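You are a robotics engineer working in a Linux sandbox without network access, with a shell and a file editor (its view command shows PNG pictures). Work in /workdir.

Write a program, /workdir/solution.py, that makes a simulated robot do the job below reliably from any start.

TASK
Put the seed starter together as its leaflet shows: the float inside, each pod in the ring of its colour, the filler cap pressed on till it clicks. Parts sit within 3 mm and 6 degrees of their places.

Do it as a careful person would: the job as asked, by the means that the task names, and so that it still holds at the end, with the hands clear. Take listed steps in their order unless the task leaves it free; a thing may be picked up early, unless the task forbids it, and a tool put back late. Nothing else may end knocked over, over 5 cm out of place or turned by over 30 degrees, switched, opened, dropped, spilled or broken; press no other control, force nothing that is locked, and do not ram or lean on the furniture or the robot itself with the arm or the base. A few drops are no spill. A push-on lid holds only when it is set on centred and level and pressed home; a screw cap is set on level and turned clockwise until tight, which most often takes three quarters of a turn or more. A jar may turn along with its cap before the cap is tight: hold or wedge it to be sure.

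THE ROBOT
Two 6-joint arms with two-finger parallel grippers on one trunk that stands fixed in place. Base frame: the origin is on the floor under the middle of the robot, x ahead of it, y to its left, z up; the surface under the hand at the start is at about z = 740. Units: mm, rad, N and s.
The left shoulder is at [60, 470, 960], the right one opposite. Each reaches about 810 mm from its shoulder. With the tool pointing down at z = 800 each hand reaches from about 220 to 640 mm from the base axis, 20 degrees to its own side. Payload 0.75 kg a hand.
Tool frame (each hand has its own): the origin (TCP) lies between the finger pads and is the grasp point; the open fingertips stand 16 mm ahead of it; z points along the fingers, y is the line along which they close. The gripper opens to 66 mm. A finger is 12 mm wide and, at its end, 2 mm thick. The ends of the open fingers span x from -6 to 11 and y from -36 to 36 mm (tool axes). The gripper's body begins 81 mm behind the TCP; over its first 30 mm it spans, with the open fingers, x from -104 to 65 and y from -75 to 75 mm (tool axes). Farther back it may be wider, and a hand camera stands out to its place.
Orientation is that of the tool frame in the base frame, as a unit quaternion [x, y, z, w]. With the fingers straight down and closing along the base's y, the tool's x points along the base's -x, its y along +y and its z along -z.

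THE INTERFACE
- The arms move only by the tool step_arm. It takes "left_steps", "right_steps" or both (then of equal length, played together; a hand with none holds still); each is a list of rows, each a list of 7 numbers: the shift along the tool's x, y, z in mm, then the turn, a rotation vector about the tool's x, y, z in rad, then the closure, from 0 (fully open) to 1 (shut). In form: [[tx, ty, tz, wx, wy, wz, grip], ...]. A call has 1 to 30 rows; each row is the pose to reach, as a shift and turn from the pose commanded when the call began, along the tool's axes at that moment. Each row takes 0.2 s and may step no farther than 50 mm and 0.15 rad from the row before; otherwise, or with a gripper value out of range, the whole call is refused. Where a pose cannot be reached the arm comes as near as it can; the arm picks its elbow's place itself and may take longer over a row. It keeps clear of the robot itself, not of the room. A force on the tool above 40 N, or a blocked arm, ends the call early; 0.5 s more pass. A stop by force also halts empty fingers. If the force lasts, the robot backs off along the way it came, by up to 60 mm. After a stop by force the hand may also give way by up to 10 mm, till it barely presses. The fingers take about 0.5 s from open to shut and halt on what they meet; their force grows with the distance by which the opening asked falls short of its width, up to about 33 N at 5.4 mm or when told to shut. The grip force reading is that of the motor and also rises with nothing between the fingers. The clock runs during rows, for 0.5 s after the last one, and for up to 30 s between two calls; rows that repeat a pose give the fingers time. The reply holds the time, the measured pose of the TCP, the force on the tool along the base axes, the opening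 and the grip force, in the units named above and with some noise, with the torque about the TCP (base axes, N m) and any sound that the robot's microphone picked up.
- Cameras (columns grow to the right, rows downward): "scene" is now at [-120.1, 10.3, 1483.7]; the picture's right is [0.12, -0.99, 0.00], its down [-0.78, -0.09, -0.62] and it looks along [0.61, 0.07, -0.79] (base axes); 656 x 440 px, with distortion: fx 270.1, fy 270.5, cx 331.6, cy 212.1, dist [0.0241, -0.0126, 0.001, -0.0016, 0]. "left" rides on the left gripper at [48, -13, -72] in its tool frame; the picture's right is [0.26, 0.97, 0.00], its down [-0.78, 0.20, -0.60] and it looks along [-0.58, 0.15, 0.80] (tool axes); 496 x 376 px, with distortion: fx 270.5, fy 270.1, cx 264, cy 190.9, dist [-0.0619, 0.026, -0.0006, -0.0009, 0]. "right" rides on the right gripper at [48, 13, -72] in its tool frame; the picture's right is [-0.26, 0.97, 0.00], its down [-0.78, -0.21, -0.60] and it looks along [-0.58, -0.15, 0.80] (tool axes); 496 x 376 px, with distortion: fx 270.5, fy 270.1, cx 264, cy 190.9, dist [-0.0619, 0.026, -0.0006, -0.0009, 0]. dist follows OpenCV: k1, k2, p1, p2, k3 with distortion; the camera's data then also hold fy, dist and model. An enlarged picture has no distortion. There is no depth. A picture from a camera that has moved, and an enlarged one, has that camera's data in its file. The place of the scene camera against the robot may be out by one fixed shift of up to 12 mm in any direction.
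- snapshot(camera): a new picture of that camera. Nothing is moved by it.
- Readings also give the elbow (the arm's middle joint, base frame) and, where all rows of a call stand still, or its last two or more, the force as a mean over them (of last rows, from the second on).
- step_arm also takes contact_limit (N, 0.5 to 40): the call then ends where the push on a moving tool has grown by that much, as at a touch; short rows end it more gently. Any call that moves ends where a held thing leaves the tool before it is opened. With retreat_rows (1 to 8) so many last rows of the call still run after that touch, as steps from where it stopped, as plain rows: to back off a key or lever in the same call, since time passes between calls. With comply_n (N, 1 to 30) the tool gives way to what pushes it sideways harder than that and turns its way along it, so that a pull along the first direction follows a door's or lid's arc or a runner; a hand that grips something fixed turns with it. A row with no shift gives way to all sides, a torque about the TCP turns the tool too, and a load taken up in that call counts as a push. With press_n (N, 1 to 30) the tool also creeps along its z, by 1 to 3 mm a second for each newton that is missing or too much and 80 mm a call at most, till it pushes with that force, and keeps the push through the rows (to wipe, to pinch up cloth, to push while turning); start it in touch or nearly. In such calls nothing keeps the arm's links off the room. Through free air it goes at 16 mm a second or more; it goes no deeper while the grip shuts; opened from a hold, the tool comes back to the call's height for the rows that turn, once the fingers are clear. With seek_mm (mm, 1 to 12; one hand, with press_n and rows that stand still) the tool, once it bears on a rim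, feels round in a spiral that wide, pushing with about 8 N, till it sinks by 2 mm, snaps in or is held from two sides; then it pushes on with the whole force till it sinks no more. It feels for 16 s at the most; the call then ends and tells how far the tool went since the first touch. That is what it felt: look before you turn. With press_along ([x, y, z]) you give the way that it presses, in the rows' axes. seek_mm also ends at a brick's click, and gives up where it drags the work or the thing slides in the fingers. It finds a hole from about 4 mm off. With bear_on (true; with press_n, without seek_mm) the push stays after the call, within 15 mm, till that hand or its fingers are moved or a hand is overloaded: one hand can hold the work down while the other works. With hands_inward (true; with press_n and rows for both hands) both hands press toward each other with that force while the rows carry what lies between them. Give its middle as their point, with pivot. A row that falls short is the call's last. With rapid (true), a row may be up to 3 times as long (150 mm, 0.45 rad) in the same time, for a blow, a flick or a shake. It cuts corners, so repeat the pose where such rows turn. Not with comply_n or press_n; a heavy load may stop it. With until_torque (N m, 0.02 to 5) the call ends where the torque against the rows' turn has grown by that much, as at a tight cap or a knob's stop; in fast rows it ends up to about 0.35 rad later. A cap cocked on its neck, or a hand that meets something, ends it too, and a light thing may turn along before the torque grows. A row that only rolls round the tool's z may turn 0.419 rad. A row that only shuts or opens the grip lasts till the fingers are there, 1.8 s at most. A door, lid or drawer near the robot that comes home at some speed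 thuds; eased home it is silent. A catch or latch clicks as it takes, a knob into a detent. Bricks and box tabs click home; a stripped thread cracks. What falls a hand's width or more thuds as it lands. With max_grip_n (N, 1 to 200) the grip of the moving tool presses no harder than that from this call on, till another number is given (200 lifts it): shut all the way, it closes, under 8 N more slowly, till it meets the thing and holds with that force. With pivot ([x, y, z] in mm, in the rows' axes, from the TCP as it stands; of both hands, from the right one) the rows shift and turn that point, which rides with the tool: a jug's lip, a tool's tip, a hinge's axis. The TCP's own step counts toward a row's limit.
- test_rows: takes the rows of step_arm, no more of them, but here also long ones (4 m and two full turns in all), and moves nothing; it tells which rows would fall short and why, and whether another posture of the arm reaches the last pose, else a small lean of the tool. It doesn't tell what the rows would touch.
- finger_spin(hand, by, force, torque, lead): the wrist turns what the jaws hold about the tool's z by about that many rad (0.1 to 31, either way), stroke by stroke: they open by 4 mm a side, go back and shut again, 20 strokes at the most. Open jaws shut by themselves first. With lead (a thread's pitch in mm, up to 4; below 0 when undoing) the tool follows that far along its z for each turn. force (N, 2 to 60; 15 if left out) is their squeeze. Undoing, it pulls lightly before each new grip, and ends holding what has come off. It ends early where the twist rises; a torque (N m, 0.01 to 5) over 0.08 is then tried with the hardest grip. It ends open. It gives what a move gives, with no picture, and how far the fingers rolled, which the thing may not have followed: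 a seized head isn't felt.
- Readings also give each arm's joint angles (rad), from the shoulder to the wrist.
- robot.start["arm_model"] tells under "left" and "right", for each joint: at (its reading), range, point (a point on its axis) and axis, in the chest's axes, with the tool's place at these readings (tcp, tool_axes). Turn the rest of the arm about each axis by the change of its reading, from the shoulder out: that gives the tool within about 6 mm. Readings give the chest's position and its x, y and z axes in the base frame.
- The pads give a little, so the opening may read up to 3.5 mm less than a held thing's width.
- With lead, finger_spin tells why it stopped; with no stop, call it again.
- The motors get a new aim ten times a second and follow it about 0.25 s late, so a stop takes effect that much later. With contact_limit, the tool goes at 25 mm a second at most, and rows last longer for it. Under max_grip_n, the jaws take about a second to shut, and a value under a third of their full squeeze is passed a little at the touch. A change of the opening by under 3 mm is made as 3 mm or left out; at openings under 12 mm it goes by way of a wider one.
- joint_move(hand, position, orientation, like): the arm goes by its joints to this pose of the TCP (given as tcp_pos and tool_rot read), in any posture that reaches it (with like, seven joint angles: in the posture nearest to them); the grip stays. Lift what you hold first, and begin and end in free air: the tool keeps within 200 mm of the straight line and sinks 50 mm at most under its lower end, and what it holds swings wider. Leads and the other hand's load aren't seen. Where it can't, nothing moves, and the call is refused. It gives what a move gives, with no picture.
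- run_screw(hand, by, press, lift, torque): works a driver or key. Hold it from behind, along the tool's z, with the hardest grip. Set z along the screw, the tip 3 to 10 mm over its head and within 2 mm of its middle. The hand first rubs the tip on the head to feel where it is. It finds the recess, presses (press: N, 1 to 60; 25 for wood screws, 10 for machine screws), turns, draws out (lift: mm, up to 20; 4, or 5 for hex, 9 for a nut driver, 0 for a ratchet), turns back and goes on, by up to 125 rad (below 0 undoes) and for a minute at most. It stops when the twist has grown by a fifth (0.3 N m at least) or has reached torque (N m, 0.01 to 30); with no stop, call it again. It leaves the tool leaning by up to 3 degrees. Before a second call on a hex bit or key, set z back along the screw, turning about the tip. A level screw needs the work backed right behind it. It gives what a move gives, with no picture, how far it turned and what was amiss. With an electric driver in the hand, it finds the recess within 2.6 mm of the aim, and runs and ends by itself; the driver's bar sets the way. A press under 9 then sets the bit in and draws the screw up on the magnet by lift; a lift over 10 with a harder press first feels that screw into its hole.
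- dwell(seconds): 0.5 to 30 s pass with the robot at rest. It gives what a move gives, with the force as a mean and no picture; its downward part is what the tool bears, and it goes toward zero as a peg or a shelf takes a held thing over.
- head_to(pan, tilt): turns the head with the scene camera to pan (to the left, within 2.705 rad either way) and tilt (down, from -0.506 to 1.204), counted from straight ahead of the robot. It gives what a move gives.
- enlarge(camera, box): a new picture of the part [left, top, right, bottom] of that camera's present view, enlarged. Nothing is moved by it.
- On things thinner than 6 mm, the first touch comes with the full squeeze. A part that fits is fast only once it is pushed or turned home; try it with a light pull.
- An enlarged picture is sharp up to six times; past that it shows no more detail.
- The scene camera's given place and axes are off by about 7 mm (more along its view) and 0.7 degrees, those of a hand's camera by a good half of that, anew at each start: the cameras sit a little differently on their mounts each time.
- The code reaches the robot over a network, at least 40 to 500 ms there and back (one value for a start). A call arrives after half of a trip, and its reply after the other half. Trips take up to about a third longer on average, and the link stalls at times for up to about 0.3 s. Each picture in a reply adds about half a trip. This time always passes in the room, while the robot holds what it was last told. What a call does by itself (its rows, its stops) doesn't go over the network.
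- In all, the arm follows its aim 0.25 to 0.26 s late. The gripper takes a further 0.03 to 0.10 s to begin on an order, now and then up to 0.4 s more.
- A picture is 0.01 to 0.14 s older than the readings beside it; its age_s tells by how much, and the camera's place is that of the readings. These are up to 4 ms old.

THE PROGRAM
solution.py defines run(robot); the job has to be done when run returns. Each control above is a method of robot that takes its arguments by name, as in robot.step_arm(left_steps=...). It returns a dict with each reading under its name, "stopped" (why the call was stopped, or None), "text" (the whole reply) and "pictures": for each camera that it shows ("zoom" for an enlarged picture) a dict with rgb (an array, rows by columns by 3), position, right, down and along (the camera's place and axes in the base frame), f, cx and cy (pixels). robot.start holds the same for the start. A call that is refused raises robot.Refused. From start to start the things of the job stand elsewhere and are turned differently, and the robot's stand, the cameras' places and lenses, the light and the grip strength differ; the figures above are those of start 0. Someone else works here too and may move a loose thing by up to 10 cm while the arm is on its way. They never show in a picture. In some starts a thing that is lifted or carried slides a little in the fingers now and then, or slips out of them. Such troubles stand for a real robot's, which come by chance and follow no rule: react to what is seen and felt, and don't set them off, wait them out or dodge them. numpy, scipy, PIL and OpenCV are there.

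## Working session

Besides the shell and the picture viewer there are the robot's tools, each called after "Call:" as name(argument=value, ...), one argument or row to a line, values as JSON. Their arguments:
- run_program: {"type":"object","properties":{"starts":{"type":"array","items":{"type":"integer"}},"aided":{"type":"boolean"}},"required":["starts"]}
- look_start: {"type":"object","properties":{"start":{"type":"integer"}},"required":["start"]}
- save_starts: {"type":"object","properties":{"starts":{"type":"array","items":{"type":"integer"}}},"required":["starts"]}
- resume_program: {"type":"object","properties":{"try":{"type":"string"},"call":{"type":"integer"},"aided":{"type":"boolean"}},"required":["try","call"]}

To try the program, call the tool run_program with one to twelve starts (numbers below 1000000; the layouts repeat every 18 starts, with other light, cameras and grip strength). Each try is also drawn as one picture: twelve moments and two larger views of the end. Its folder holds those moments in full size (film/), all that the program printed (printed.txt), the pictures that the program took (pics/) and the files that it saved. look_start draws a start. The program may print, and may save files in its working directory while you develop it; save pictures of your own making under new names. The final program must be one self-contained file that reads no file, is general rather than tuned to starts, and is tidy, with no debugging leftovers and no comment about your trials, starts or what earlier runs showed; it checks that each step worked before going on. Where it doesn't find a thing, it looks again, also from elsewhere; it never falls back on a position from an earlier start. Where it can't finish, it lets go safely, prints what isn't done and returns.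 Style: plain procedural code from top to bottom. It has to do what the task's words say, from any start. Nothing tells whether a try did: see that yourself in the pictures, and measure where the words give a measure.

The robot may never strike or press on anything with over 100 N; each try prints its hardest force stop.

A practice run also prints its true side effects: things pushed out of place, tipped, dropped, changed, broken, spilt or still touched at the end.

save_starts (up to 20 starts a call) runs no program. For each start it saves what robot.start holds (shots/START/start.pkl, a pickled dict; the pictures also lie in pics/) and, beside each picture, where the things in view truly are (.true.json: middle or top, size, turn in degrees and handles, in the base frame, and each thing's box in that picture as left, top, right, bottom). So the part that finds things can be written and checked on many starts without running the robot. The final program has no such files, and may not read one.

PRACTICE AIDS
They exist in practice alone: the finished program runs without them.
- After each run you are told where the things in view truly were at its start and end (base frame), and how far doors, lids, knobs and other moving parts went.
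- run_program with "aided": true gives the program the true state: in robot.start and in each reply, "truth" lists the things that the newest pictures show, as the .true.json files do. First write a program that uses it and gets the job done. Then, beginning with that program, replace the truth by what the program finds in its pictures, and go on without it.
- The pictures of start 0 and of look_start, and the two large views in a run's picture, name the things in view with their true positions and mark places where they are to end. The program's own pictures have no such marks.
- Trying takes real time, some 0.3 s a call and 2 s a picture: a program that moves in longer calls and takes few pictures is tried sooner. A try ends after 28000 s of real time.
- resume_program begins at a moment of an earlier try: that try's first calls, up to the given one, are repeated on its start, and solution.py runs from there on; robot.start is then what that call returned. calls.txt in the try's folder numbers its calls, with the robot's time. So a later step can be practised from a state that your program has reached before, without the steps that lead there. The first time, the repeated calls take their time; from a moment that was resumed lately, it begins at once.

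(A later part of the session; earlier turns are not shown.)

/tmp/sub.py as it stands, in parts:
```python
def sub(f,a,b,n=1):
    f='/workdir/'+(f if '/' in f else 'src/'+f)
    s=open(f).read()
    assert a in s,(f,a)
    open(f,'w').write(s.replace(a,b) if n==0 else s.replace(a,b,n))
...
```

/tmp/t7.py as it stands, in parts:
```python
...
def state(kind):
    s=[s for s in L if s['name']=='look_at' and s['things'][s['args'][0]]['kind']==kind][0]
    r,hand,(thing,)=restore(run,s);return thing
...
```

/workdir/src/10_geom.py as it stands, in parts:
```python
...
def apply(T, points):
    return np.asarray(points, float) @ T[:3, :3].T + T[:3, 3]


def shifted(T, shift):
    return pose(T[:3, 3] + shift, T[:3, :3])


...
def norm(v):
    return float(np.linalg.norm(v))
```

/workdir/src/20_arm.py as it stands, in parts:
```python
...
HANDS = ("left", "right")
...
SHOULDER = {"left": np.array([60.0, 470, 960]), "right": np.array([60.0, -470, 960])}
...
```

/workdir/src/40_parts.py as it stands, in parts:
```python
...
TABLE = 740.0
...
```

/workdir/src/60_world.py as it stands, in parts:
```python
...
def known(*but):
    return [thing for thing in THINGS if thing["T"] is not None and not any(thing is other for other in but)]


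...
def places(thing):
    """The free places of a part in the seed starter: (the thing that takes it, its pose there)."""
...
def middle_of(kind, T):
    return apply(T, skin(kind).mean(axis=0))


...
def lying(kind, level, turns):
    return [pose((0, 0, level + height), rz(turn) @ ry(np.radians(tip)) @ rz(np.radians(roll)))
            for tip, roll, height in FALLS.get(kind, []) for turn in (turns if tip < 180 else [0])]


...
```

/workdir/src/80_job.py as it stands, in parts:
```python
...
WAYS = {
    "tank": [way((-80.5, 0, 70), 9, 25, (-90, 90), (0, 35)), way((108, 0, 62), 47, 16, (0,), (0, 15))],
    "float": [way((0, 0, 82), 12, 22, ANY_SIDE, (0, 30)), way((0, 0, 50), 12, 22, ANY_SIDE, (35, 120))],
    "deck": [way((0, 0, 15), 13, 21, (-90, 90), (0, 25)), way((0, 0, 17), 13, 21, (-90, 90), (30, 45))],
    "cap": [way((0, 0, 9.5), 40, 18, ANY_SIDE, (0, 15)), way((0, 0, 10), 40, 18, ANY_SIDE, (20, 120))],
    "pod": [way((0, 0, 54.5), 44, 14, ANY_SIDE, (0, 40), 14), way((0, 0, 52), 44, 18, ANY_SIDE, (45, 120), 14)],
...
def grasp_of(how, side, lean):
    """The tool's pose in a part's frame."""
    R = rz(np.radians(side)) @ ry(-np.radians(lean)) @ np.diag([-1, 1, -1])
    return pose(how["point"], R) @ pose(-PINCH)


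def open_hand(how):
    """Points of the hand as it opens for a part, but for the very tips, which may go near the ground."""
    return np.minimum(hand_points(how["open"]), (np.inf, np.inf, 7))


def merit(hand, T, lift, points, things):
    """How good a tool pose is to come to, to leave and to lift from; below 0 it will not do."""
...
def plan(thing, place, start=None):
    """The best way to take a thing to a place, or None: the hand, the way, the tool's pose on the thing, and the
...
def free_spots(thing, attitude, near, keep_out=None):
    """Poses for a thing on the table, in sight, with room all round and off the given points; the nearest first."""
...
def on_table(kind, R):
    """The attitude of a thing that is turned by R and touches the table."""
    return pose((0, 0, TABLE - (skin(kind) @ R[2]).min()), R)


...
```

```bash
cd /workdir; cat src/80_job.py
```

```text
# ---------------------------------------------------------------- taking a part

ANY_SIDE = range(-180, 180, 10)
BACK = 60  # how far behind a grasp the tool stops to look


def way(point, width, spare, sides, leans, force=200):
    """Where the fingers take a part, how wide it is there and how much wider they open, from which sides and
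    how far leaning (degrees), and how hard (N)."""
    return dict(point=point, width=width, open=width + spare, sides=sides, leans=range(leans[0], leans[1] + 1, 5),
                force=force)


# The ways to take each part, the best first. The steep ones are for a part that has fallen over.
WAYS = {
    "tank": [way((-80.5, 0, 70), 9, 25, (-90, 90), (0, 35)), way((108, 0, 62), 47, 16, (0,), (0, 15))],
    "float": [way((0, 0, 82), 12, 22, ANY_SIDE, (0, 30)), way((0, 0, 50), 12, 22, ANY_SIDE, (35, 120))],
    "deck": [way((0, 0, 15), 13, 21, (-90, 90), (0, 25)), way((0, 0, 17), 13, 21, (-90, 90), (30, 45))],
    "cap": [way((0, 0, 9.5), 40, 18, ANY_SIDE, (0, 15)), way((0, 0, 10), 40, 18, ANY_SIDE, (20, 120))],
    "pod": [way((0, 0, 54.5), 44, 14, ANY_SIDE, (0, 40), 14), way((0, 0, 52), 44, 18, ANY_SIDE, (45, 120), 14)],
    "dome": [way((0, 0, 11), 43, 14, ANY_SIDE, (0, 30), 9), way((0, 0, 12), 43, 16, ANY_SIDE, (35, 180), 9)],
    "post": [way((0, 0, 145), 22, 22, (0, 180), (20, 45)), way((0, 0, 120), 22, 22, (0, 180), (40, 110)),
             way((0, 0, 145), 16, 22, (-90, 90), (20, 45)), way((0, 0, 120), 16, 22, (-90, 90), (40, 110))],
    "lamp": [way((50, 0, 11), 28, 20, (0,), (0, 30)), way((68, 0, 11), 28, 20, (0, 180), (0, 55))],
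}


def grasp_of(how, side, lean):
    """The tool's pose in a part's frame."""
    R = rz(np.radians(side)) @ ry(-np.radians(lean)) @ np.diag([-1, 1, -1])
    return pose(how["point"], R) @ pose(-PINCH)


def open_hand(how):
    """Points of the hand as it opens for a part, but for the very tips, which may go near the ground."""
    return np.minimum(hand_points(how["open"]), (np.inf, np.inf, 7))


def merit(hand, T, lift, points, things):
    """How good a tool pose is to come to, to leave and to lift from; below 0 it will not do."""
    effort = max(strain(hand, P) for P in (T, T @ pose((0, 0, -BACK)), shifted(T, (0, 0, lift))))
    if effort >= 1:
        return -effort
    room = min(clearance(points, T @ pose((0, 0, -back)), things) for back in (0, 25))
    return min(room - 2, 8) * (1 - 0.7 * effort ** 2) if room > 2 else room - 3


def plan(thing, place, start=None):
    """The best way to take a thing to a place, or None: the hand, the way, the tool's pose on the thing, and the
    thing's pose, for which a turn counts that leaves its looks the same."""
    kind, others, start = thing["kind"], known(thing), thing["T"] if start is None else start
    lifts = (0, 0) if kind == "tank" else (35, SEATS[kind]["depth"] + 25)
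    options = []
    for how in WAYS[kind]:
        points = open_hand(how)
        for hand, lean in product(HANDS, how["leans"]):
            grasps = [grasp_of(how, side, lean) for side in how["sides"]]
            taking = np.array([merit(hand, start @ grasp, lifts[0], points, others) for grasp in grasps])
            if taking.max() < 0:
                continue
            leaving = np.array([merit(hand, place @ grasp, lifts[1], points, others) for grasp in grasps])
            alike = kind in ROUND or kind == "post" and thing["fallen"]
            a, b = (taking.argmax(), leaving.argmax()) if alike else [np.minimum(taking, leaving).argmax()] * 2
            if min(taking[a], leaving[b]) > 0:
                options.append((min(taking[a], leaving[b]) * (1 - lean / 200) + 0.1 * (taking[a] + leaving[b]),
                                dict(hand=hand, how=how, grasp=grasps[b], start=start @ grasps[a] @ inv(grasps[b]))))
        if options:
            best = ranked(options)[0]
            note("plan", name_of(thing), start[:3, 3], place[:3, 3], max(o[0] for o in options), best["hand"], WAYS[kind].index(how), np.degrees(np.pi - lean_of(best["grasp"])))  #D
            return best
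    return None


def still_holds(hand):
    width = ARM[hand]["how"]["width"]
    return ARM[hand]["gap"] > width - max(4.5, 0.2 * width)


def take(robot, thing, hand, how, grasp, start, goal=None):
    """Goes to a thing, looks at it from near by, and shuts the fingers on it."""
    arm, thing["T"] = ARM[hand], start
    arm.update(how=how, grip=1 - how["open"] / 66)
    travel(robot, hand, thing["T"] @ grasp @ pose((0, 0, -BACK)))
    look_at(robot, hand, thing)
    if merit(hand, thing["T"] @ grasp, 0, open_hand(how), known(thing)) < -4:
        raise Setback(f"the {name_of(thing)} has to be taken in another way")
    glide(robot, hand, thing["T"] @ grasp @ pose((0, 0, -25)))
    look_at(robot, hand, thing)
    settle(robot, hand, thing["T"] @ grasp @ pose((0, 0, -25)), PINCH, [2.5, 2.5, 5, 2, 2, 2], 3)
    glide(robot, hand, thing["T"] @ grasp, 10)
    for _ in range(3):
        look_at(robot, hand, thing)
        way_left = norm(difference(thing["T"] @ grasp, tool(hand))[:3])
        settle(robot, hand, thing["T"] @ grasp, PINCH, [1.5, 1.5, 1.3, 1.5, 1.5, 1.5], 5)
        if way_left < 6:
            break
    thing["handled"] = True
    set_jaws(robot, hand, 0, how["force"])
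    note("shut", name_of(thing), arm["gap"], DEV["log"][-1][2][hand + "_gripper_force"])  #D
    if not still_holds(hand) or arm["gap"] > how["width"] + 4:
        raise Setback(f"the fingers missed the {name_of(thing)}")
    hold = inv(tool(hand)) @ thing["T"]
    arm.update(held=thing, hold=shifted(hold, (0, -apply(hold, how["point"])[1], 0)), goal=goal, origin=thing["T"],
               tries=0)
    keep_picture(hand_view(robot, hand), hand)  #D


def lift(robot, hand, height):
    """Lifts the held thing straight up, and checks that it came along."""
    glide(robot, hand, shifted(tool(hand), (0, 0, height)), 12)
    if not still_holds(hand):
        raise Setback(f"the {name_of(ARM[hand]['held'])} slipped out of the fingers")


def release(robot, hand):
    """Opens the fingers and draws the hand back."""
    arm = ARM[hand]
    arm["held"]["fallen"] = lean_of(arm["held"]["T"]) > 0.5
    arm["held"] = None
    set_jaws(robot, hand, min(arm["gap"] + 16, 66))
    glide(robot, hand, tool(hand) @ pose((0, 0, -BACK)), 15)


# ---------------------------------------------------------------- setting a part in its place


def misfit(thing, place):
    """How far the leading point of a part is from its place: sideways and upward in mm, and turned in degrees."""
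    tip, relative = pose(SEATS[thing["kind"]]["tip"]), inv(place) @ thing["T"]
    step = difference(relative @ tip, tip)
    return norm(step[:2]), step[2], np.degrees(lean_of(relative) if thing["kind"] in ROUND else norm(step[3:]))


def height_over(thing, place):
    return misfit(thing, place)[1]


def aim(hand, place, height):
    """The tool's pose that holds its part at a height over a place."""
    return shifted(place, (0, 0, height)) @ inv(ARM[hand]["hold"])


# For each part: how high over its seat it may first touch something and where it begins to enter, how finely it is
# lined up there (3 x mm, 3 x degrees), the point that leads, and how hard it is pushed home (N).
SEATS = {
    "float": dict(depth=16, entry=16, leeway=[1.0, 1.0, 2.5, 1.5, 1.5, 3], tip=(0, 0, 0), push=3),
    "deck": dict(depth=31, entry=8, leeway=[0.9, 0.9, 2.5, 0.8, 0.8, 0.35], tip=(0, 0, 0), push=5),
    "cap": dict(depth=11, entry=11, leeway=[0.9, 0.9, 2.5, 2.5, 2.5, 3], tip=(0, 0, 0), push=2),
    "pod": dict(depth=46, entry=46, leeway=[2.0, 2.0, 3.0, 2.5, 2.5, 3], tip=(0, 0, 10), push=3),
    "dome": dict(depth=18, entry=8, leeway=[1.0, 1.0, 2.5, 2.5, 2.5, 3], tip=(0, 0, 0), push=3),
    "post": dict(depth=37, entry=37, leeway=[0.9, 0.9, 2.5, 0.8, 0.8, 1.5], tip=(0, 0, 0), push=2),
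    "lamp": dict(depth=26, entry=26, leeway=[0.8, 0.8, 2.5, 1.0, 1.0, 1.0], tip=(104, 0, 0), push=3),
}


def line_up(robot, hand, base, spot):
    """Brings the held part to just over its entry, till the cameras show it in line with its seat."""
    arm = ARM[hand]
    seat = SEATS[arm["held"]["kind"]]
    height, leeway = seat["entry"] + 5, np.array(seat["leeway"])
    for attempt in range(6):
        goal, tip = aim(hand, base["T"] @ spot, height), apply(arm["hold"], seat["tip"])
        if norm(difference(goal, tool(hand)) / DEGREES) > 5:
            glide(robot, hand, goal, 10)
        settle(robot, hand, goal, tip, leeway, 5)
        observe(robot, hand, arm["held"], base)
        miss = difference(aim(hand, base["T"] @ spot, height) @ pose(tip), tool(hand) @ pose(tip)) / DEGREES
        note("lined", miss)  #D
        if max(norm(miss[:2]) / leeway[0], *np.abs(miss[2:] / leeway[2:])) < (1.4 if attempt < 3 else 2.5):
            return
    raise Setback(f"the {name_of(arm['held'])} cannot be lined up with its seat")


def wiggle(robot, hand, place, radius, push):
    """Rubs the held part round on what it rests on, pressing lightly."""
    arm = ARM[hand]
    height = max(height_over(arm["held"], place) - 1, 0)
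    turns = np.linspace(0, 4 * np.pi, 18)
    sizes = radius * np.minimum(1, np.minimum(turns + 0.5, 4 * np.pi - turns) / 2)
    path = [joints(hand, shifted(aim(hand, place, height), (r * np.cos(a), r * np.sin(a), 0)))[0]
            for a, r in zip(turns, sizes)]
    follow(robot, hand, path, push, apply(arm["hold"], SEATS[arm["held"]["kind"]]["tip"]))


def best_turn(hand, place):
    """A place for the held part, turned so that the hand has the most room there: (merit, place)."""
    thing = ARM[hand]["held"]
    kind, points = thing["kind"], open_hand(ARM[hand]["how"])
    turned = [place @ pose(R=rz(turn)) for turn in np.radians(ANY_SIDE if kind in ROUND else [0])]
    merits = [merit(hand, aim(hand, T, 0), SEATS[kind]["depth"] + 25, points, known(thing)) for T in turned]
    return max(zip(merits, turned), key=lambda option: option[0] - 0.2 * norm(difference(option[1], place)[3:]))


def come_over(robot, hand, base, spot):
    """Carries the held part over its seat, and sees how it lies in the hand. Gives the spot, turned to suit that."""
    arm = ARM[hand]
    thing, kind = arm["held"], arm["held"]["kind"]
    height = SEATS[kind]["depth"] + 25
    if kind in ("post", "lamp"):
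        place = base["T"] @ spot
        busy = np.vstack([skin(kind), apply(inv(arm["hold"]), open_hand(arm["how"]))])
        busy = np.vstack([apply(place, busy) + (0, 0, rise) for rise in (0, 30, 60)])
        watch(robot, OTHER[hand], apply(place, np.add(SEATS[kind]["tip"], (0, 0, SEATS[kind]["entry"]))), busy)
    travel(robot, hand, aim(hand, base["T"] @ spot, height))
    observe(robot, hand, thing, base)
    if merit(hand, aim(hand, base["T"] @ spot, 0), height, open_hand(arm["how"]), known(thing)) < -2:
        value, place = best_turn(hand, base["T"] @ spot)
        note("turned anew", value)  #D
        if value < -2 and kind != "post":
            arm["tries"] = np.inf
            raise Setback(f"the {name_of(thing)} lies badly in the hand")
        spot = inv(base["T"]) @ place
        travel(robot, hand, aim(hand, place, height))
        observe(robot, hand, thing, base)
    return spot


def enter(robot, hand, base, spot):
    """Lowers the held part through the mouth of its seat. Where it catches, it is rubbed round and tried anew."""
    thing = ARM[hand]["held"]
    kind = thing["kind"]
    entry, depth = SEATS[kind]["entry"], SEATS[kind]["depth"]
    if depth > entry + 5:
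        glide(robot, hand, aim(hand, base["T"] @ spot, depth + 4), 10)
    for offset in ((0, 0), (0, 0), (0, 1.5), (0, -1.5), (1.5, 0), (-1.5, 0)):
        near = spot @ pose((*offset, 0))
        line_up(robot, hand, base, near)
        glide(robot, hand, aim(hand, base["T"] @ near, max(entry - (6 if kind == "lamp" else 9), 0)), 4, push=0)
        note("enter", misfit(thing, base["T"] @ spot), ARM[hand]["force"])  #D
        if kind != "lamp" and height_over(thing, base["T"] @ spot) > max(entry - 5, 4):
            wiggle(robot, hand, base["T"] @ spot, 2.5, 4)
            note("wiggled", misfit(thing, base["T"] @ spot), ARM[hand]["force"])  #D
        if not parked(OTHER[hand]):
            observe(robot, hand, thing, base)
            note("entered", misfit(thing, base["T"] @ spot))  #D
        aside, height, _ = misfit(thing, base["T"] @ spot)
        if height < entry - (2.5 if kind == "lamp" else 4) and aside < 6:
            return
        lift(robot, hand, entry + 7 - height)
    raise Setback(f"the {name_of(thing)} does not go in")


def lower_home(robot, hand, base, spot):
    """Lowers the held part to the bottom of its seat, till the cameras show it there."""
    arm = ARM[hand]
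    thing, seat = arm["held"], SEATS[arm["held"]["kind"]]
    glide(robot, hand, aim(hand, base["T"] @ spot, 0), 7, push=seat["push"], tip=apply(arm["hold"], seat["tip"]))
    for attempt in range(3):
        note("down", misfit(thing, base["T"] @ spot), arm["force"])  #D
        observe(robot, hand, thing, base)
        aside, height, turn = misfit(thing, base["T"] @ spot)
        note("seen", aside, height, turn)  #D
        if aside < 3.5 and height < (9 if thing["kind"] == "cap" else 2.5):
            break
        if attempt == 2 and (aside > 4 or height > 6):
            raise Setback(f"the {name_of(thing)} does not go home")
        wiggle(robot, hand, base["T"] @ spot, 2, seat["push"] + 2)
    follow(robot, hand, [arm["q"]] * 2, 0)


def put_in(robot, hand):
    """Sets the held part in its place, lets go, and checks that it sits there."""
    arm = ARM[hand]
    thing, (base, spot) = arm["held"], arm["goal"]
    arm["tries"] += 1
    spot = come_over(robot, hand, base, spot)
    arm["clicked"] = False
    enter(robot, hand, base, spot)
    thing["shape"] = shape_of(thing["kind"], thing["colour"], seated=True)
    lower_home(robot, hand, base, spot)
    release(robot, hand)
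    if thing["kind"] != "cap":
        thing["T"] = base["T"] @ spot
    observe(robot, hand, thing, base)
    if thing["kind"] == "cap" and not arm["clicked"] and misfit(thing, base["T"] @ spot)[0] < 3:
        press_home(robot, hand, thing)
        thing["T"] = base["T"] @ spot if arm["clicked"] else thing["T"]
        observe(robot, hand, thing, base)
    aside, height, turn = misfit(thing, base["T"] @ spot)
    step = difference(inv(base["T"] @ spot) @ thing["T"], pose())
    note("left", aside, height, turn, step / DEGREES)  #D
    if not arm["clicked"] if thing["kind"] == "cap" else aside > 3 or height > 2.8 or turn > 5.5:
        raise Setback(f"the {name_of(thing)} does not sit right")
    thing["on"] = base
    if thing["kind"] != "lamp":
        thing["T"] = base["T"] @ spot @ nudged(pose(), step * (1, 1, 0, 0, 0, 1) * (thing["kind"] != "dome"))


def press_home(robot, hand, cap):
    """Presses on the middle of the cap with shut fingers, harder and harder, till it clicks."""
    arm, tip = ARM[hand], (4.2, 0, 17.7)
    set_jaws(robot, hand, 0, 15)
    touch = pose(apply(cap["T"], (0, 0, 18)), tool(hand)[:3, :3]) @ pose(np.negative(tip))
    glide(robot, hand, shifted(touch, (0, 0, 8)), 10)
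    settle(robot, hand, shifted(touch, (0, 0, 8)), tip, [1.5, 1.5, 3, 3, 3, 5], 4)
    glide(robot, hand, shifted(touch, (0, 0, -2)), 4, push=3, tip=tip)
    for force in (8, 12, 16, 20, 24, 28):
        if not arm["clicked"]:
            follow(robot, hand, [joints(hand, shifted(touch, (0, 0, -2)))[0]] * 2, force, tip)
            note("press", force, difference(tool(hand), touch) / DEGREES, arm["force"], arm["clicked"])  #D
    glide(robot, hand, shifted(touch, (0, 0, 50)), 12)
    set_jaws(robot, hand, 50)


def free_spots(thing, attitude, near, keep_out=None):
    """Poses for a thing on the table, in sight, with room all round and off the given points; the nearest first."""
    body, others = skin(thing["kind"]), known(thing)
    spots = [shifted(attitude, (x, y, 0)) for x in range(360, 660, 20) for y in range(-460, 480, 20)]
    for spot in sorted(spots, key=lambda T: norm(T[:2, 3] - near[:2])):
        points = apply(spot, body)
        if distance(points, others) > 28 and points[:, 0].min() > 260 and np.abs(points[:, 1]).max() < 530 \
                and hidden(SCENE["whole"], thing, spot) < 0.2 \
                and (keep_out is None or distance(keep_out, [dict(thing, T=spot)]) > 45):
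            yield spot


def on_table(kind, R):
    """The attitude of a thing that is turned by R and touches the table."""
    return pose((0, 0, TABLE - (skin(kind) @ R[2]).min()), R)


def set_down(robot, hand, place):
    """Sets the held thing on the table."""
    travel(robot, hand, aim(hand, place, 30))
    check_hold(hand, locate(robot, hand))
    glide(robot, hand, aim(hand, place, 6), 10)
    settle(robot, hand, aim(hand, place, 6), PINCH, [3, 3, 2, 2, 2, 9], 3)
    glide(robot, hand, aim(hand, place, -1), 5, push=0)
    release(robot, hand)


def put_back(robot, hand):
    """Sets the held part on the table near where it was taken from: upright, or else as it lay."""
    thing, origin = ARM[hand]["held"], ARM[hand]["origin"]
    thing["shape"] = shape_of(thing["kind"], thing["colour"])
    for R in (rz(yaw_of(origin)), origin[:3, :3], thing["T"][:3, :3]):
        for spot in islice(free_spots(thing, on_table(thing["kind"], R), origin[:3, 3]), 0, None, 3):
            value, place = best_turn(hand, spot)
            if value > 0:
                return set_down(robot, hand, place)
    raise Setback(f"there is no room to put the {name_of(thing)} back")


def carry(robot, thing, place, planned):
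    take(robot, thing, **planned)
    lift(robot, planned["hand"], 30)
    set_down(robot, planned["hand"], place)


def set_aside(robot, thing, keep_out):
    """Stands a thing on a free spot of the table, off the given points."""
    attitude = pose((0, 0, TABLE), rz(yaw_of(thing["T"])))
    for spot in islice(free_spots(thing, attitude, thing["T"][:3, 3], keep_out), 0, 100, 5):
        planned = plan(thing, spot)
        if planned:
            return carry(robot, thing, spot, planned)
    raise Setback(f"there is no room to set the {name_of(thing)} aside")


def make_ready(robot, thing, place):
    """Moves a part that cannot go straight to its place. It is stood where it is better reached, or else laid with
    its top toward a shoulder, so that it can be stood up next. Tells whether it could."""
    kind = thing["kind"]
    shoulders = sorted(SHOULDER.values(), key=lambda shoulder: norm(shoulder - thing["T"][:3, 3]))
    for upright, shoulder in product((False,) if kind == "post" else (True, False), shoulders):
        handy = shoulder * (0, 0.7, 0) + (500, 0, 0)
        attitudes = lying(kind, TABLE, [np.arctan2(*(shoulder - handy)[1::-1])])
        for attitude in [pose((0, 0, TABLE), rz(yaw_of(place)))] if upright else attitudes[:2 if kind == "post" else 1]:
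            for spot in islice(free_spots(thing, attitude, handy), 0, 40, 10):
                onward = place if upright or kind == "post" else pose((*spot[:2, 3], TABLE))
                planned = plan(thing, spot)
                if planned and plan(thing, onward, spot):
                    carry(robot, thing, spot, planned)
                    return True
    return False


WORKPLACE = pose((310, 14, TABLE))  # where both arms reach all of the tank


def draw_tank_near(robot):
    """Slides the tank to the workplace, or first takes a part out of its way."""
    tank = one("tank")
    step = difference(WORKPLACE, tank["T"])
    swept = np.vstack([apply(nudged(tank["T"], step * s), skin("tank")) for s in np.linspace(0, 1, 12)])
    for thing in known(*assembly()):
        if thing["kind"] in ROUND and distance(swept, [thing]) < 14:
            return set_aside(robot, thing, swept)
    planned = plan(tank, WORKPLACE)
    if not planned:
        raise Setback("the tank cannot be drawn near")
    hand = planned["hand"]
    take(robot, tank, **planned)
    before, parts = tank["T"], assembly()[1:]
    try:
        glide(robot, hand, shifted(aim(hand, WORKPLACE, 0), (0, 0, 1)), 12, push=0)
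        release(robot, hand)
    finally:
        tank["T"] = pose((*tank["T"][:2, 3], before[2, 3]), rz(yaw_of(tank["T"]) - yaw_of(before)) @ before[:3, :3])
        move_along(parts, tank["T"] @ inv(before))


def fit_next(robot, kind):
    """Takes a part of a kind and sets it in its place. A fallen part comes first. So do the far places, as the hand
    leans over the rest."""
    tank, far = one("tank"), SHOULDER["right"][:2]
    for thing in known(*assembly()):
        if thing["kind"] != kind and distance(apply(thing["T"], skin(thing["kind"])) - (0, 0, 20), assembly()) < -2 \
                and thing["T"][2, 3] > TABLE + 60:
            return set_aside(robot, thing, apply(tank["T"], skin("tank")))
    for thing in undone():
        if thing["kind"] == kind and thing["T"] is None:
            search_by_hand(robot, thing)
        if thing["kind"] == kind and thing["T"] is not None and thing["fallen"]:
            examine(robot, thing)
    options = ranked([(1e3 * thing["fallen"] + norm(place[:2, 3] - far) - norm(thing["T"][:2, 3] - far) / 10,
                       (thing, base, place))
                      for thing in known(*assembly()) if thing["kind"] == kind for base, place in places(thing)])
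    for thing, base, place in options:
        planned = plan(thing, place)
        if planned:
            take(robot, thing, goal=(base, inv(base["T"]) @ place), **planned)
            lift(robot, planned["hand"], 35)
            return put_in(robot, planned["hand"])
        if thing["fallen"] and make_ready(robot, thing, place):
            return None
    if options and norm(difference(tank["T"], WORKPLACE) / DEGREES) > 12:
        return draw_tank_near(robot)
    if not any(make_ready(robot, thing, place) for thing, _, place in options if not thing["fallen"]):
        raise Setback(f"no {kind} can be taken to its place")


ORDER = ("float", "deck", "cap", "pod", "dome", "post", "lamp")


def undone():
    return [thing for kind in ORDER for thing in THINGS if thing["kind"] == kind and not thing["on"]]


def next_step(robot):
    for hand in HANDS:
        arm = ARM[hand]
        if arm["held"]:
            kind = arm["held"]["kind"]
            again = arm["goal"] and arm["tries"] < (5 if kind == "post" else 2) and kind == undone()[0]["kind"]
            return put_in(robot, hand) if again else put_back(robot, hand)
    for hand in HANDS:
        if not ARM[hand]["sightings"]:
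            get_bearings(robot, hand)
    if not one("deck")["on"] and norm(difference(one("tank")["T"], WORKPLACE) / DEGREES) > 20:
        return draw_tank_near(robot)
    fit_next(robot, undone()[0]["kind"])


def recover(robot, hand):
    """Frees a hand after a setback. A part that it still holds stays in it."""
    arm = ARM[hand]
    thing = arm["held"]
    if arm["stopped"]:
        take_command(robot, hand)
    if thing and not still_holds(hand):
        arm["held"] = None
        if thing["kind"] != "tank":
            forget(thing)
    if arm["held"] and thing["kind"] != "tank":
        if not parked(hand):
            lift(robot, hand, SEATS[thing["kind"]]["depth"] + 10)
    elif arm["grip"] == 1:
        set_jaws(robot, hand, min(arm["gap"] + 16, 66))
        arm["held"] = None


def clear_hands(robot):
    for hand in HANDS:
        recover(robot, hand)
    for hand in HANDS:
        park(robot, hand)


def run(robot):
    begin(robot)
    for turn in range(50):
        try:
            clear_hands(robot)
            if SCENE["level"]:
                survey(robot)
            else:
                first_survey(robot, (0, 0.2, -0.2)[turn % 3])
            if not undone():
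                break
            note("=====", undone()[0]["kind"])  #D
            next_step(robot)
        except (Setback, robot.Refused) as trouble:
            note("SETBACK", trouble)  #D
            print(f"Setback: {trouble}")
    for _ in range(4):
        try:
            clear_hands(robot)
            for hand in HANDS:
                if ARM[hand]["held"]:
                    put_back(robot, hand)
        except (Setback, robot.Refused) as trouble:
            print(f"Setback: {trouble}")
    print("Not done: " + ", ".join(name_of(thing) for thing in undone()) if undone() else "Done.")
```

```bash
cd /workdir; cat dev/hooks.py dev/build.sh dev/brief.sh; cat /tmp/t7.py; cat /tmp/sub.py
```

```text
# ---- development hooks
import pickle, time, traceback
np.set_printoptions(suppress=True, precision=2, linewidth=220)
DEV = dict(log=[], clock=0.0, t0=time.time(), n=0)


def short(x):
    if isinstance(x, (float, np.floating)):
        return f"{x:.2f}"
    if isinstance(x, np.ndarray):
        return "[" + " ".join(f"{v:.1f}" for v in x.ravel()) + "]"
    if isinstance(x, (list, tuple)):
        return "(" + " ".join(str(short(v)) for v in x) + ")"
    return x


def note(*a):
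    print(f"[{len(DEV['log'])} {DEV['clock']:.0f}s]", *[short(x) for x in a], flush=True, file=DEV["file"])


def keep_picture(view, hand=None):
    """Remembers the state beside a picture, so that it can be drawn afterwards."""
    call = max(k for k, (n, a, r) in enumerate(DEV["log"]) if a.get("camera") == (hand or "scene"))
    DEV["views"][call] = dict(T=tool(hand) @ ARM[hand]["mount"] if hand else view["T"], hand=hand,
                              things=[(t["kind"], t["colour"], t["T"].copy(), t["shape"]) for t in known()],
                              arm={h: dict(ARM[h], held=bool(ARM[h]["held"]), goal=None, backdrop=0) for h in HANDS})


class Logged:
    def __init__(self, robot):
        self.robot, self.start, self.Refused = robot, robot.start, robot.Refused

    def __getattr__(self, name):
        def call(**k):
            r = getattr(self.robot, name)(**k)
            DEV["clock"] = r.get("clock", DEV["clock"])
            DEV["log"].append((name, k, dict(r, pictures={c: {a: b for a, b in p.items() if a != "rgb"} for c, p in r["pictures"].items()})))
            if name not in ("snapshot", "enlarge"):
                ex = [x for x in r["text"].split("\n") if not x.startswith(("clock", "left_", "right_", "chest", "head", "left joints", "right joints", "stops so"))]
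                if ex or r["stopped"]:
                    note("!!", name, r["stopped"], ex)
            return r
        return call


_undone = undone


def undone():
    limit = DEV.get("limit", {})
    return [t for t in _undone() if sum(1 for o in THINGS if o["kind"] == t["kind"] and o["on"]) < limit.get(t["kind"], 9)]


_survey = survey


def survey(robot, *a, **k):
    result = _survey(robot, *a, **k)
    DEV.setdefault("states", {})[DEV.get("base", 0) + len(DEV["log"])] = pickle.dumps(dict(
        things=[dict(t, shape=None) for t in THINGS if 0] or [(t["kind"], t["colour"], t["T"], [o is t["on"] for o in THINGS],
                 {a: b for a, b in t.items() if a not in ("kind", "colour", "T", "on", "shape", "before")} | dict(before=None)) for t in THINGS],
        arm={h: dict(ARM[h], backdrop=0, held=None, goal=None) for h in HANDS},
        scene=dict(SCENE, overview=None, whole=dict(SCENE["whole"], image=SCENE["whole"]["image"].shape, maps={}))))
    note("state", DEV.get("base", 0) + len(DEV["log"]))
    return result


def resume(base, text):
    import base64
    global begin, first_survey
    state = pickle.loads(base64.b64decode(text))
    DEV["base"] = base

    def begin(robot):
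        ARM.update(state["arm"])
        SCENE.update(state["scene"])
        SCENE["whole"]["image"] = np.zeros(SCENE["whole"]["image"], np.float32)
        take_in(robot.start)

    def first_survey(robot):
        THINGS[:] = [dict(rest, kind=k, colour=c, T=T, on=None, shape=shape_of(k, c, any(on))) for k, c, T, on, rest in state["things"]]
        for t, s in zip(THINGS, state["things"]):
            t["on"] = THINGS[s[3].index(True)] if any(s[3]) else None


_shape_of = shape_of


def shape_of(*a, **k):
    shape = _shape_of(*a, **k)
    shape[0]["args"] = a, k
    return shape


def _remember(name):
    plain = globals()[name]

    def wrapped(robot, hand, *things):
        index = lambda t: next((i for i, o in enumerate(THINGS) if o is t), None)
        DEV.setdefault("looks", []).append(pickle.dumps(dict(name=name, call=len(DEV["log"]), hand=hand, args=[index(t) for t in things],
            things=[dict(t, before=None, shape=t["shape"][0]["args"], on=index(t["on"])) for t in THINGS],
            arm={h: dict(ARM[h], backdrop=0, held=index(ARM[h]["held"]), goal=ARM[h].get("goal") and (index(ARM[h]["goal"][0]), ARM[h]["goal"][1])) for h in HANDS},
            scene=dict(SCENE, overview=None, whole=dict(SCENE["whole"], image=SCENE["whole"]["image"].shape, maps={})))))
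        return plain(robot, hand, *things)
    globals()[name] = wrapped


_remember("observe"), _remember("look_at")
_run = run


def run(robot):
    DEV.update(log=[], views={}, t0=time.time(), file=open("notes.txt", "w") if not DEV.get("replay") else None)
    c0 = time.process_time()
    try:
        _run(Logged(robot))
    except Exception:
        print(traceback.format_exc())
    note("real", time.time() - DEV["t0"], "cpu", time.process_time() - c0)
    DEV.get("replay") or pickle.dump((dict(robot.start, pictures={}), DEV["log"]), open("log.pkl", "wb"))
    DEV.get("replay") or pickle.dump(dict(DEV["views"], moves=DEV.get("moves"), states=DEV.get("states"), looks=DEV.get("looks")), open("views.pkl", "wb"))
#!/bin/bash
# build.sh [python line]  -> development build ; build.sh final -> clean build
cd /workdir
if [ "$1" = final ]; then cat src/*.py | grep -v '#D$' > solution.py; else (cat src/*.py dev/hooks.py; echo "$1") > solution.py; fi
python3 -m py_compile solution.py && rm -rf __pycache__
#!/bin/bash
# brief.sh RUN : one line per part
for d in /workdir/runs/$1*; do echo "== $(basename $d)"; python3 - $d/notes.txt <<'PY'
import sys,re
out=[];cur=None
for l in open(sys.argv[1]):
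    m=re.match(r'\[(\d+) (\d+)s\] (.*)',l)
    if not m:continue
    n,t,r=m.groups();w=r.split()
    if w[0]=='=====':cur=[f'{w[1]}@{n}'];out.append(cur)
    elif cur is None:continue
    elif w[0]=='lined':cur.append('l')
    elif w[0]=='wiggled':cur.append('W')
    elif w[0]=='seen':cur.append('s')
    elif w[0]=='press':cur.append('p')
    elif w[0]=='left':cur.append('(%.1f %.1f %.1f)'%tuple(map(float,w[1:4])))
    elif w[0] in('SETBACK','!!','lost','turned'):cur.append(f'\n   [{n}] {r[:200]}\n   ')
    elif w[0]=='real':cur.append(f'\n{t}s {r}')
print(' | '.join(c[0]+' '+''.join(c[1:]) for c in out))
PY
done
exec(open('/workdir/dev/lib.py').read())
import time
run='022_start42'
L=looks(run)
def state(kind):
    s=[s for s in L if s['name']=='look_at' and s['things'][s['args'][0]]['kind']==kind][0]
    r,hand,(thing,)=restore(run,s);return thing
def carry(robot,thing,spot,planned):print('   CARRY to',spot[:3,3].round(),spot[:3,2].round(2),planned['hand']);thing['T']=spot;thing['fallen']=lean_of(spot)>0.5
def note(*a):pass
rng=np.random.default_rng(int(sys.argv[1]))
for kind in sys.argv[2].split(','):
  for trial in range(int(sys.argv[3])):
    thing=state(kind);base,place=places(thing)[0]
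    while True:
        att=lying(kind,TABLE,[rng.uniform(0,6.28)]);att=att[rng.integers(len(att))]
        T=shifted(att,(rng.uniform(380,680),rng.uniform(-480,-60),0))
        if distance(apply(T,skin(kind)),known(thing))>2:break
    thing.update(T=T,fallen=True);t=time.time()
    print(kind,T[:3,3].round(),T[:3,2].round(2),'room %.0f'%distance(apply(T,skin(kind)),known(thing)))
    for step in range(4):
        p=plan(thing,place)
        if p:print('   SEAT',p['hand'],WAYS[kind].index(p['how']),round(np.degrees(np.pi-lean_of(p['grasp']))),'%.0fs'%(time.time()-t));break
        if not make_ready(None,thing,place):print('   STUCK %.0fs'%(time.time()-t));break
def sub(f,a,b,n=1):
    f='/workdir/'+(f if '/' in f else 'src/'+f)
    s=open(f).read()
    assert a in s,(f,a)
    open(f,'w').write(s.replace(a,b) if n==0 else s.replace(a,b,n))
def between(f,a,b,new):
    f='/workdir/'+(f if '/' in f else 'src/'+f)
    s=open(f).read();i=s.index(a);j=s.index(b,i) if b else len(s)
    open(f,'w').write(s[:i]+new+s[j:])
```

```bash
cd /workdir; python3 - <<'E'
exec(open('/tmp/sub.py').read())
sub('80_job.py','''    spots = [shifted(attitude, (x, y, 0)) for x in range(360, 660, 20) for y in range(-460, 480, 20)]
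    for spot in sorted(spots, key=lambda T: norm(T[:2, 3] - near[:2])):
        points = apply(spot, body)
''','''    for middle in sorted(product(range(360, 660, 20), range(-460, 480, 20)), key=lambda xy: norm(xy - near[:2])):
        spot = shifted(attitude, np.r_[middle - middle_of(thing["kind"], attitude)[:2], 0])
        points = apply(spot, body)
''')
sub('80_job.py','''free_spots(thing, on_table(thing["kind"], R), origin[:3, 3])''','''free_spots(thing, on_table(thing["kind"], R), middle_of(thing["kind"], origin))''')
sub('80_job.py','''handy = shoulder * (0, 0.7, 0) + (500, 0, 0)''','''handy = shoulder * (0, 0.7, 0) + (560 if kind == "post" else 500, 0, 0)''')
E
sed -i 's/==kind\]\[0\]/==kind][-1 if kind=="dome" else 0]/' /tmp/t7.py
dev/build.sh; cat dev/lib.py | head -60; (timeout 550 python3 /tmp/t7.py 1 post 8 > /tmp/o1 &  timeout 550 python3 /tmp/t7.py 2 dome 8 > /tmp/o2; wait); cat /tmp/o1 /tmp/o2
```

```text
import glob,sys,pickle,json
sys.path.insert(0,'/workdir/dev')
from util import pics,rect
for _f in sorted(glob.glob('/workdir/src/*.py')):
    exec(compile(open(_f).read(),_f,'exec'))
def note(*a):print(*[round(x,2) if isinstance(x,float) else x for x in a])
def keep_picture(*a):pass
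DEV={}
np.set_printoptions(suppress=True,precision=2,linewidth=200)
def draw(view,items,others=(),scale=2,terms=True):
    im=cv2.resize(np.clip(view['image'][...,::-1],0,255).astype(np.uint8),None,fx=scale,fy=scale,interpolation=cv2.INTER_CUBIC)
    if view['cover'] is not None:
        c,_=cv2.findContours(cv2.resize(view['cover'],None,fx=scale,fy=scale,interpolation=cv2.INTER_NEAREST),cv2.RETR_LIST,cv2.CHAIN_APPROX_SIMPLE)
        cv2.drawContours(im,c,-1,(255,0,255),1)
    for k,(shape,T) in enumerate(items):
        e=edges_in_view(view,[(shape,pose())],T,list(others)+[x for j,x in enumerate(items) if j!=k])
        if len(e[0])<2:continue
        px,n=edge_pixels(view,T,e);o,s=match_edges(view,px,n,e[3],1)
        for p,a,b in zip(px,o,s):
            cv2.circle(im,tuple(np.round((p+0.5)*scale*16-8).astype(int)),14,(0,255,0) if abs(a)<1.2 and b>0.2 else (0,0,255),-1,cv2.LINE_AA,4)
    return im
def sheet(ims,nc,out='/workdir/pics/a.png',width=1600):
    H=max(i.shape[0] for i in ims);W=max(i.shape[1] for i in ims);nr=(len(ims)+nc-1)//nc
    M=np.zeros((H*nr,W*nc,3),np.uint8)
    for k,i in enumerate(ims):M[k//nc*H:k//nc*H+i.shape[0],k%nc*W:k%nc*W+i.shape[1]]=i
    if M.shape[1]>width:M=cv2.resize(M,None,fx=width/M.shape[1],fy=width/M.shape[1],interpolation=cv2.INTER_AREA)
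    cv2.imwrite(out,M)
from scipy.spatial import cKDTree
def dims(maker,par,free,obs,spreads=(6,4,3,2,1.5,1,1),psig=3.0):
    """obs: list of dict(views,T,sigma,others)"""
    par=dict(par);par0=dict(par)
    for spread in spreads:
        n=len(free);H=np.zeros((n+6*len(obs),)*2);g=np.zeros(len(H));S=maker(**par)
        SP=[maker(**{**par,k:par[k]+0.02}) for k in free];tot=0;ok=0
        for j,o in enumerate(obs):
            o.setdefault('prior',o['T'].copy())
            for v in o['views']:
                e=edges_in_view(v,[(S,pose())],o['T'],o.get('others',()))
                if len(e[0])<5:continue
                off,w,J=edge_terms(v,o['T'],e,spread);w=np.minimum(w/0.4,1)**2;px,nr=edge_pixels(v,o['T'],e)
                A=np.zeros((len(off),len(H)));A[:,n+6*j:n+6*j+6]=J
                for i,s in enumerate(SP):
                    e2=edges_in_view(v,[(s,pose())],o['T'],o.get('others',()))
                    d,k=cKDTree(e2[0]).query(e[0])
                    A[:,i]=np.sum((project(v,apply(o['T'],e2[0][k]))-px)*nr,1)/0.02*(d<0.15)
                w=w/(1+(off/(0.9*spread))**2)**2*0.3
                H+=A.T@(A*w[:,None]);g+=A.T@(w*off);tot+=len(off);ok+=(np.abs(off)<1.2).sum()
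            b=1/(np.array(o['sigma'])*np.r_[1,1,1,[np.pi/180]*3])**2
            s=slice(n+6*j,n+6*j+6);H[s,s]+=np.diag(b);g[s]+=b*difference(o['prior'],o['T'])
        H[:n,:n]+=np.eye(n)/psig**2;g[:n]+=np.array([par0[k]-par[k] for k in free])/psig**2
        x=np.linalg.solve(H,g)
        for i,k in enumerate(free):par[k]+=x[i]
        for j,o in enumerate(obs):o['T']=nudged(o['T'],x[n+6*j:n+6*j+6])
    sd=np.sqrt(np.diag(np.linalg.inv(H)))
    print(f'{ok}/{tot}',' '.join(f'{k}={par[k]:.2f}({sd[i]:.2f})' for i,k in enumerate(free)))
    return par
def crop(view,shape,T,im,scale=2,m=25):
    e=edges_in_view(view,[(shape,pose())],T);px=project(view,apply(T,e[0]))*scale
    a=np.maximum(px.min(0)-m,0).astype(int);b=(px.max(0)+m).astype(int)
    c=im[a[1]:b[1],a[0]:b[0]];f=min(530/c.shape[1],440/c.shape[0])
post [ 479. -149.  751.] [-0.97 -0.24  0.  ] room 43
   STUCK 3s
post [ 459. -165.  748.] [0.29 0.96 0.  ] room 47
   STUCK 2s
post [674. -76. 748.] [-0.19  0.98  0.  ] room 68
   STUCK 2s
post [ 542. -364.  748.] [-0.16 -0.99  0.  ] room 20
   SEAT right 1 55 0s
post [ 572. -122.  748.] [0.92 0.38 0.  ] room 15
   STUCK 2s
post [ 437. -446.  751.] [ 0.32 -0.95  0.  ] room 136
   SEAT right 3 50 0s
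post [ 465. -390.  748.] [-0.19 -0.98  0.  ] room 98
   SEAT right 1 55 0s
post [622. -75. 751.] [-0.64 -0.77  0.  ] room 6
   SEAT right 3 55 0s
dome [ 624. -441.  761.] [-0.07  1.    0.  ] room 3
   STUCK 14s
dome [ 510. -199.  761.] [0.59 0.81 0.  ] room 34
   STUCK 16s
dome [ 436. -335.  770.] [ 0.  0. -1.] room 117
   STUCK 17s
dome [ 521. -189.  770.] [ 0.  0. -1.] room 33
   STUCK 17s
dome [ 441. -109.  761.] [0.78 0.62 0.  ] room 14
   STUCK 19s
dome [ 558. -118.  770.] [ 0.  0. -1.] room 16
   STUCK 13s
dome [ 445. -438.  761.] [-0.99 -0.14  0.  ] room 133
   STUCK 14s
dome [ 517. -103.  770.] [ 0.  0. -1.] room 55
   STUCK 16s
```

```bash
cd /workdir; cat > /tmp/t9.py <<'E'
exec(open('/tmp/t7.py').read().split('rng=')[0])
thing=state('post');base,place=places(thing)[0]
print([(t['kind'],t['T'][:3,3].round()) for t in known() if not t['on']], place[:3,3])
def tab(hand,T,lift,how):
    pts=open_hand(how)
    return np.array([[merit(hand,T@grasp_of(how,s,l),lift,pts,known(thing)) for l in how['leans']] for s in how['sides']])
T=shifted(lying('post',TABLE,[np.arctan2(-0.24,-0.97)])[1],(479,-149,0))
thing.update(T=T,fallen=True)
for how in WAYS['post'][1::2]:
  for hand in HANDS:
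    print(hand,how['width'],list(how['leans']));print('take',tab(hand,T,35,how).round(1));print('seat',tab(hand,place,62,how).round(1))
sh=SHOULDER['right'];handy=sh*(0,.7,0)+(560,0,0)
for att in lying('post',TABLE,[np.arctan2(*(sh-handy)[1::-1])]):
    for spot in islice(free_spots(thing,att,handy),0,40,10):
        print(spot[:3,3].round(), plan(thing,spot) is not None, plan(thing,place,spot) is not None)
E
python3 /tmp/t9.py
```

```text
[('tank', array([323.,  29., 739.])), ('tray', array([ 634., -276.,  741.])), ('post', array([ 653., -381.,  745.])), ('lamp', array([632., 373., 739.]))] [427.53  32.93 778.74]
left 22 [40, 45, 50, 55, 60, 65, 70, 75, 80, 85, 90, 95, 100, 105, 110]
take [[-3.  -2.4 -2.2 -2.  -2.2 -2.3 -2.5 -2.6 -2.8 -2.5 -2.4 -2.2 -2.1 -1.9 -2.1]
 [-4.2 -4.4 -4.5 -4.7 -4.8 -4.9 -5.1 -5.1 -5.2 -5.3 -5.3 -5.3 -5.4 -5.4 -5.3]]
seat [[ 7.1  6.4  5.6  4.6  3.5 -1.  -1.1 -1.2 -1.3 -1.4 -1.4 -1.5 -1.6 -1.6 -1.7]
 [-2.1 -2.2 -2.3 -2.4 -2.5 -2.6 -2.6 -2.7 -2.7 -2.8 -2.8 -2.8 -2.8 -2.8 -2.8]]
right 22 [40, 45, 50, 55, 60, 65, 70, 75, 80, 85, 90, 95, 100, 105, 110]
take [[-1.1 -1.1 -1.2 -1.4 -1.6 -1.8 -2.1 -2.5 -2.9 -2.9 -2.9 -3.  -2.9 -2.9 -2.9]
 [-2.4 -2.2 -2.1 -1.9 -1.8 -1.7 -1.6 -1.4 -1.3 -1.2 -1.2 -1.1 -1.  -1.2 -1.3]]
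seat [[ 3.6  4.5  5.3  5.6  4.6  3.4 -1.  -1.1 -1.2 -1.3 -1.4 -1.5 -1.6 -1.6 -1.7]
 [-2.8 -2.9 -3.  -3.1 -3.2 -3.3 -3.4 -3.4 -3.5 -3.5 -3.5 -3.5 -3.5 -3.5 -3.5]]
left 16 [40, 45, 50, 55, 60, 65, 70, 75, 80, 85, 90, 95, 100, 105, 110]
take [[-2.2 -2.1 -2.1 -2.1 -2.1 -2.1 -2.1 -2.1 -2.2 -2.2 -2.2 -2.3 -2.3 -2.4 -2.5]
 [-3.5 -3.6 -3.6 -3.7 -3.7 -3.8 -3.8 -3.8 -3.9 -3.9 -3.9 -3.9 -3.9 -3.9 -3.9]]
seat [[ 7.6  6.9  5.8  4.2  2.4 -1.2 -1.3 -1.4 -1.5 -1.6 -1.6 -1.7 -1.7 -1.8 -1.8]
 [-2.4 -2.5 -2.6 -2.8 -2.9 -2.9 -3.  -3.1 -3.1 -3.2 -3.2 -3.2 -3.2 -3.2 -3.2]]
right 16 [40, 45, 50, 55, 60, 65, 70, 75, 80, 85, 90, 95, 100, 105, 110]
take [[-1.8 -1.7 -1.6 -1.3  0.2 -1.1  2.8  2.2  4.5  4.   3.5  3.1  2.7  1.4 -1. ]
 [-2.9 -3.1 -3.3 -3.5 -3.7 -4.  -4.2 -4.6 -5.  -4.9 -4.9 -4.8 -4.7 -4.6 -4.5]]
seat [[-3.1 -3.2 -3.3 -3.4 -3.5 -3.6 -3.7 -3.7 -3.8 -3.8 -3.8 -3.9 -3.9 -3.8 -3.8]
 [ 5.7  6.6  6.4  5.2  3.7 -1.  -1.2 -1.3 -1.4 -1.5 -1.6 -1.7 -1.7 -1.8 -1.9]]
[ 538. -292.  748.] False False
[ 518. -272.  748.] False False
[ 498. -312.  748.] False False
[ 498. -372.  748.] False False
[ 538. -292.  751.] False False
[ 518. -272.  751.] False False
[ 498. -312.  751.] False False
[ 498. -232.  751.] True False
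```

```bash
cd /workdir; cat > /tmp/t10.py <<'E'
exec(open('/tmp/t7.py').read().split('rng=')[0])
thing=state('post')
sh=SHOULDER['right']
for kind,wi,side in (('post',1,0),('dome',1,0)):
  how=WAYS[kind][wi];pts=open_hand(how)
  for lean in (50,60,130,140) if kind=='dome' else (55,):
    print(kind,lean,'rows: reach; cols: heading of top from the shoulder direction', list(range(0,360,20)))
    for r in range(300,700,50):
        row=[]
        for h in range(0,360,20):
            att=lying(kind,TABLE,[np.pi+np.radians(h)])[0]
            T=shifted(att,np.r_[sh[:2]+(r,0)-apply(att,how['point'])[:2],0])
            row.append(max(merit('right',T@grasp_of(how,s,lean),35,pts,[]) for s in how['sides']))
        print(r,np.array(row).round(0).astype(int))
E
python3 /tmp/t10.py
```

```text
post 55 rows: reach; cols: heading of top from the shoulder direction [0, 20, 40, 60, 80, 100, 120, 140, 160, 180, 200, 220, 240, 260, 280, 300, 320, 340]
300 [-3 -2 -1  3  5  5  5  5  5  5  5  5  5  5  4  2 -1 -2]
350 [-3 -2 -1  3  5  5  5  5  5  5  5  5  5  5  5  3 -1 -2]
400 [-3 -2 -1  4  5  5  5  5  4  3  4  5  5  5  5  4 -1 -2]
450 [-3 -1  3  4  5  5  4  2 -2 -2 -2  2  4  5  5  4  2 -1]
500 [-3  2  4  5  5  4 -2 -2 -2 -2 -2 -2 -2  4  5  4  3 -1]
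550 [-1  4  4  5  4 -2 -2 -2 -2 -2 -2 -2 -2 -2  4  5  4  4]
600 [-1  4  5  4 -2 -2 -2 -3 -3 -3 -3 -3 -2 -2 -2  4  5  4]
650 [-1  4  3 -2 -2 -2 -3 -3 -3 -3 -3 -3 -3 -2 -2 -2  3  3]
dome 50 rows: reach; cols: heading of top from the shoulder direction [0, 20, 40, 60, 80, 100, 120, 140, 160, 180, 200, 220, 240, 260, 280, 300, 320, 340]
300 [-1 -1 -1  6  7  8  8  8  8  8  8  8  8  8  7  5 -1 -1]
350 [-1 -1 -1  6  7  8  8  8  7  6  7  8  8  8  7  6 -1 -1]
400 [-1 -1  3  6  7  8  8  7  4 -1  4  7  8  8  7  6  3 -1]
450 [-1 -1  4  6  7  8  7  3 -2 -2 -2  3  7  8  7  6  4 -1]
500 [-1 -1  5  7  7  7 -1 -2 -2 -2 -2 -2 -1  7  7  7  5 -1]
550 [-1  4  6  7  7  3 -1 -2 -2 -3 -2 -2 -1  3  7  7  6  4]
600 [ 5  6  7  7  3 -1 -2 -2 -3 -3 -3 -2 -2 -1  3  6  7  6]
650 [ 3  6  7  2 -1 -2 -2 -2 -3 -4 -3 -2 -2 -2 -1  3  7  6]
dome 60 rows: reach; cols: heading of top from the shoulder direction [0, 20, 40, 60, 80, 100, 120, 140, 160, 180, 200, 220, 240, 260, 280, 300, 320, 340]
300 [-1  1  6  7  8  8  8  8  8  8  8  8  8  8  8  7  6  1]
350 [-1  3  6  7  8  8  8  8  8  8  8  8  8  8  8  7  6  3]
400 [-1  4  7  8  8  8  8  8  8  6  8  8  8  8  8  7  6  4]
450 [ 2  5  7  8  8  8  8  7  4 -1  4  7  8  8  8  8  7  5]
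500 [ 5  7  7  8  8  8  7  3 -2 -2 -2  3  7  8  8  8  7  6]
550 [ 5  7  8  8  8  7  4 -1 -2 -2 -2 -2  4  7  7  8  7  6]
600 [ 4  6  7  7  7  3 -1 -2 -2 -3 -2 -2 -1  3  7  7  7  6]
650 [ 3  5  7  6  2 -1 -2 -2 -3 -3 -3 -2 -2 -1  2  6  7  5]
dome 130 rows: reach; cols: heading of top from the shoulder direction [0, 20, 40, 60, 80, 100, 120, 140, 160, 180, 200, 220, 240, 260, 280, 300, 320, 340]
300 [ 2  3  4  5  5  6  5  3 -1 -1 -1  3  5  5  5  4  3  3]
350 [ 0  3  4  5  6  6  6  3 -1 -1 -1  3  6  6  6  5  4  3]
400 [-1 -1  4  6  6  7  6  3 -1 -1 -1  3  6  7  6  5  4 -1]
450 [-2 -2  3  5  6  7  6  4 -1 -1  0  4  7  7  7  5 -1 -2]
500 [-2 -2 -1  3  5  7  7  5  2 -1  2  5  7  7  5  3 -1 -2]
550 [-2 -2 -2 -1  4  7  7  6  4 -1  4  6  7  6  4 -1 -2 -2]
600 [-3 -3 -2 -2 -1  5  7  7  6  5  6  7  7  4  0 -2 -2 -3]
650 [-4 -3 -2 -2 -1  0  4  7  7  7  7  7  5  0 -1 -2 -2 -3]
dome 140 rows: reach; cols: heading of top from the shoulder direction [0, 20, 40, 60, 80, 100, 120, 140, 160, 180, 200, 220, 240, 260, 280, 300, 320, 340]
300 [-1  2  4  4  5  5  4 -1 -1 -1 -1 -1  4  4  4  4  3  2]
350 [-1 -1  3  5  6  6  4 -1 -1 -1 -1 -1  5  5  5  5  4 -1]
400 [-2 -1 -1  4  6  6  5 -1 -1 -2 -1 -1  5  6  6  4 -1 -1]
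450 [-2 -2 -1  4  6  7  5  1 -1 -2 -1  2  5  7  6  3 -1 -2]
500 [-2 -2 -2 -1  5  7  5  2 -1 -2 -1  2  6  7  5 -1 -2 -2]
550 [-3 -3 -2 -2 -1  6  6  3 -1 -2 -1  3  6  6  2 -2 -2 -3]
600 [-3 -3 -2 -2 -1  2  5  4 -1 -2 -1  5  6  2 -1 -2 -2 -3]
650 [-4 -4 -3 -2 -2 -1  2  5  3 -1  3  5  3 -1 -2 -2 -3 -4]
```

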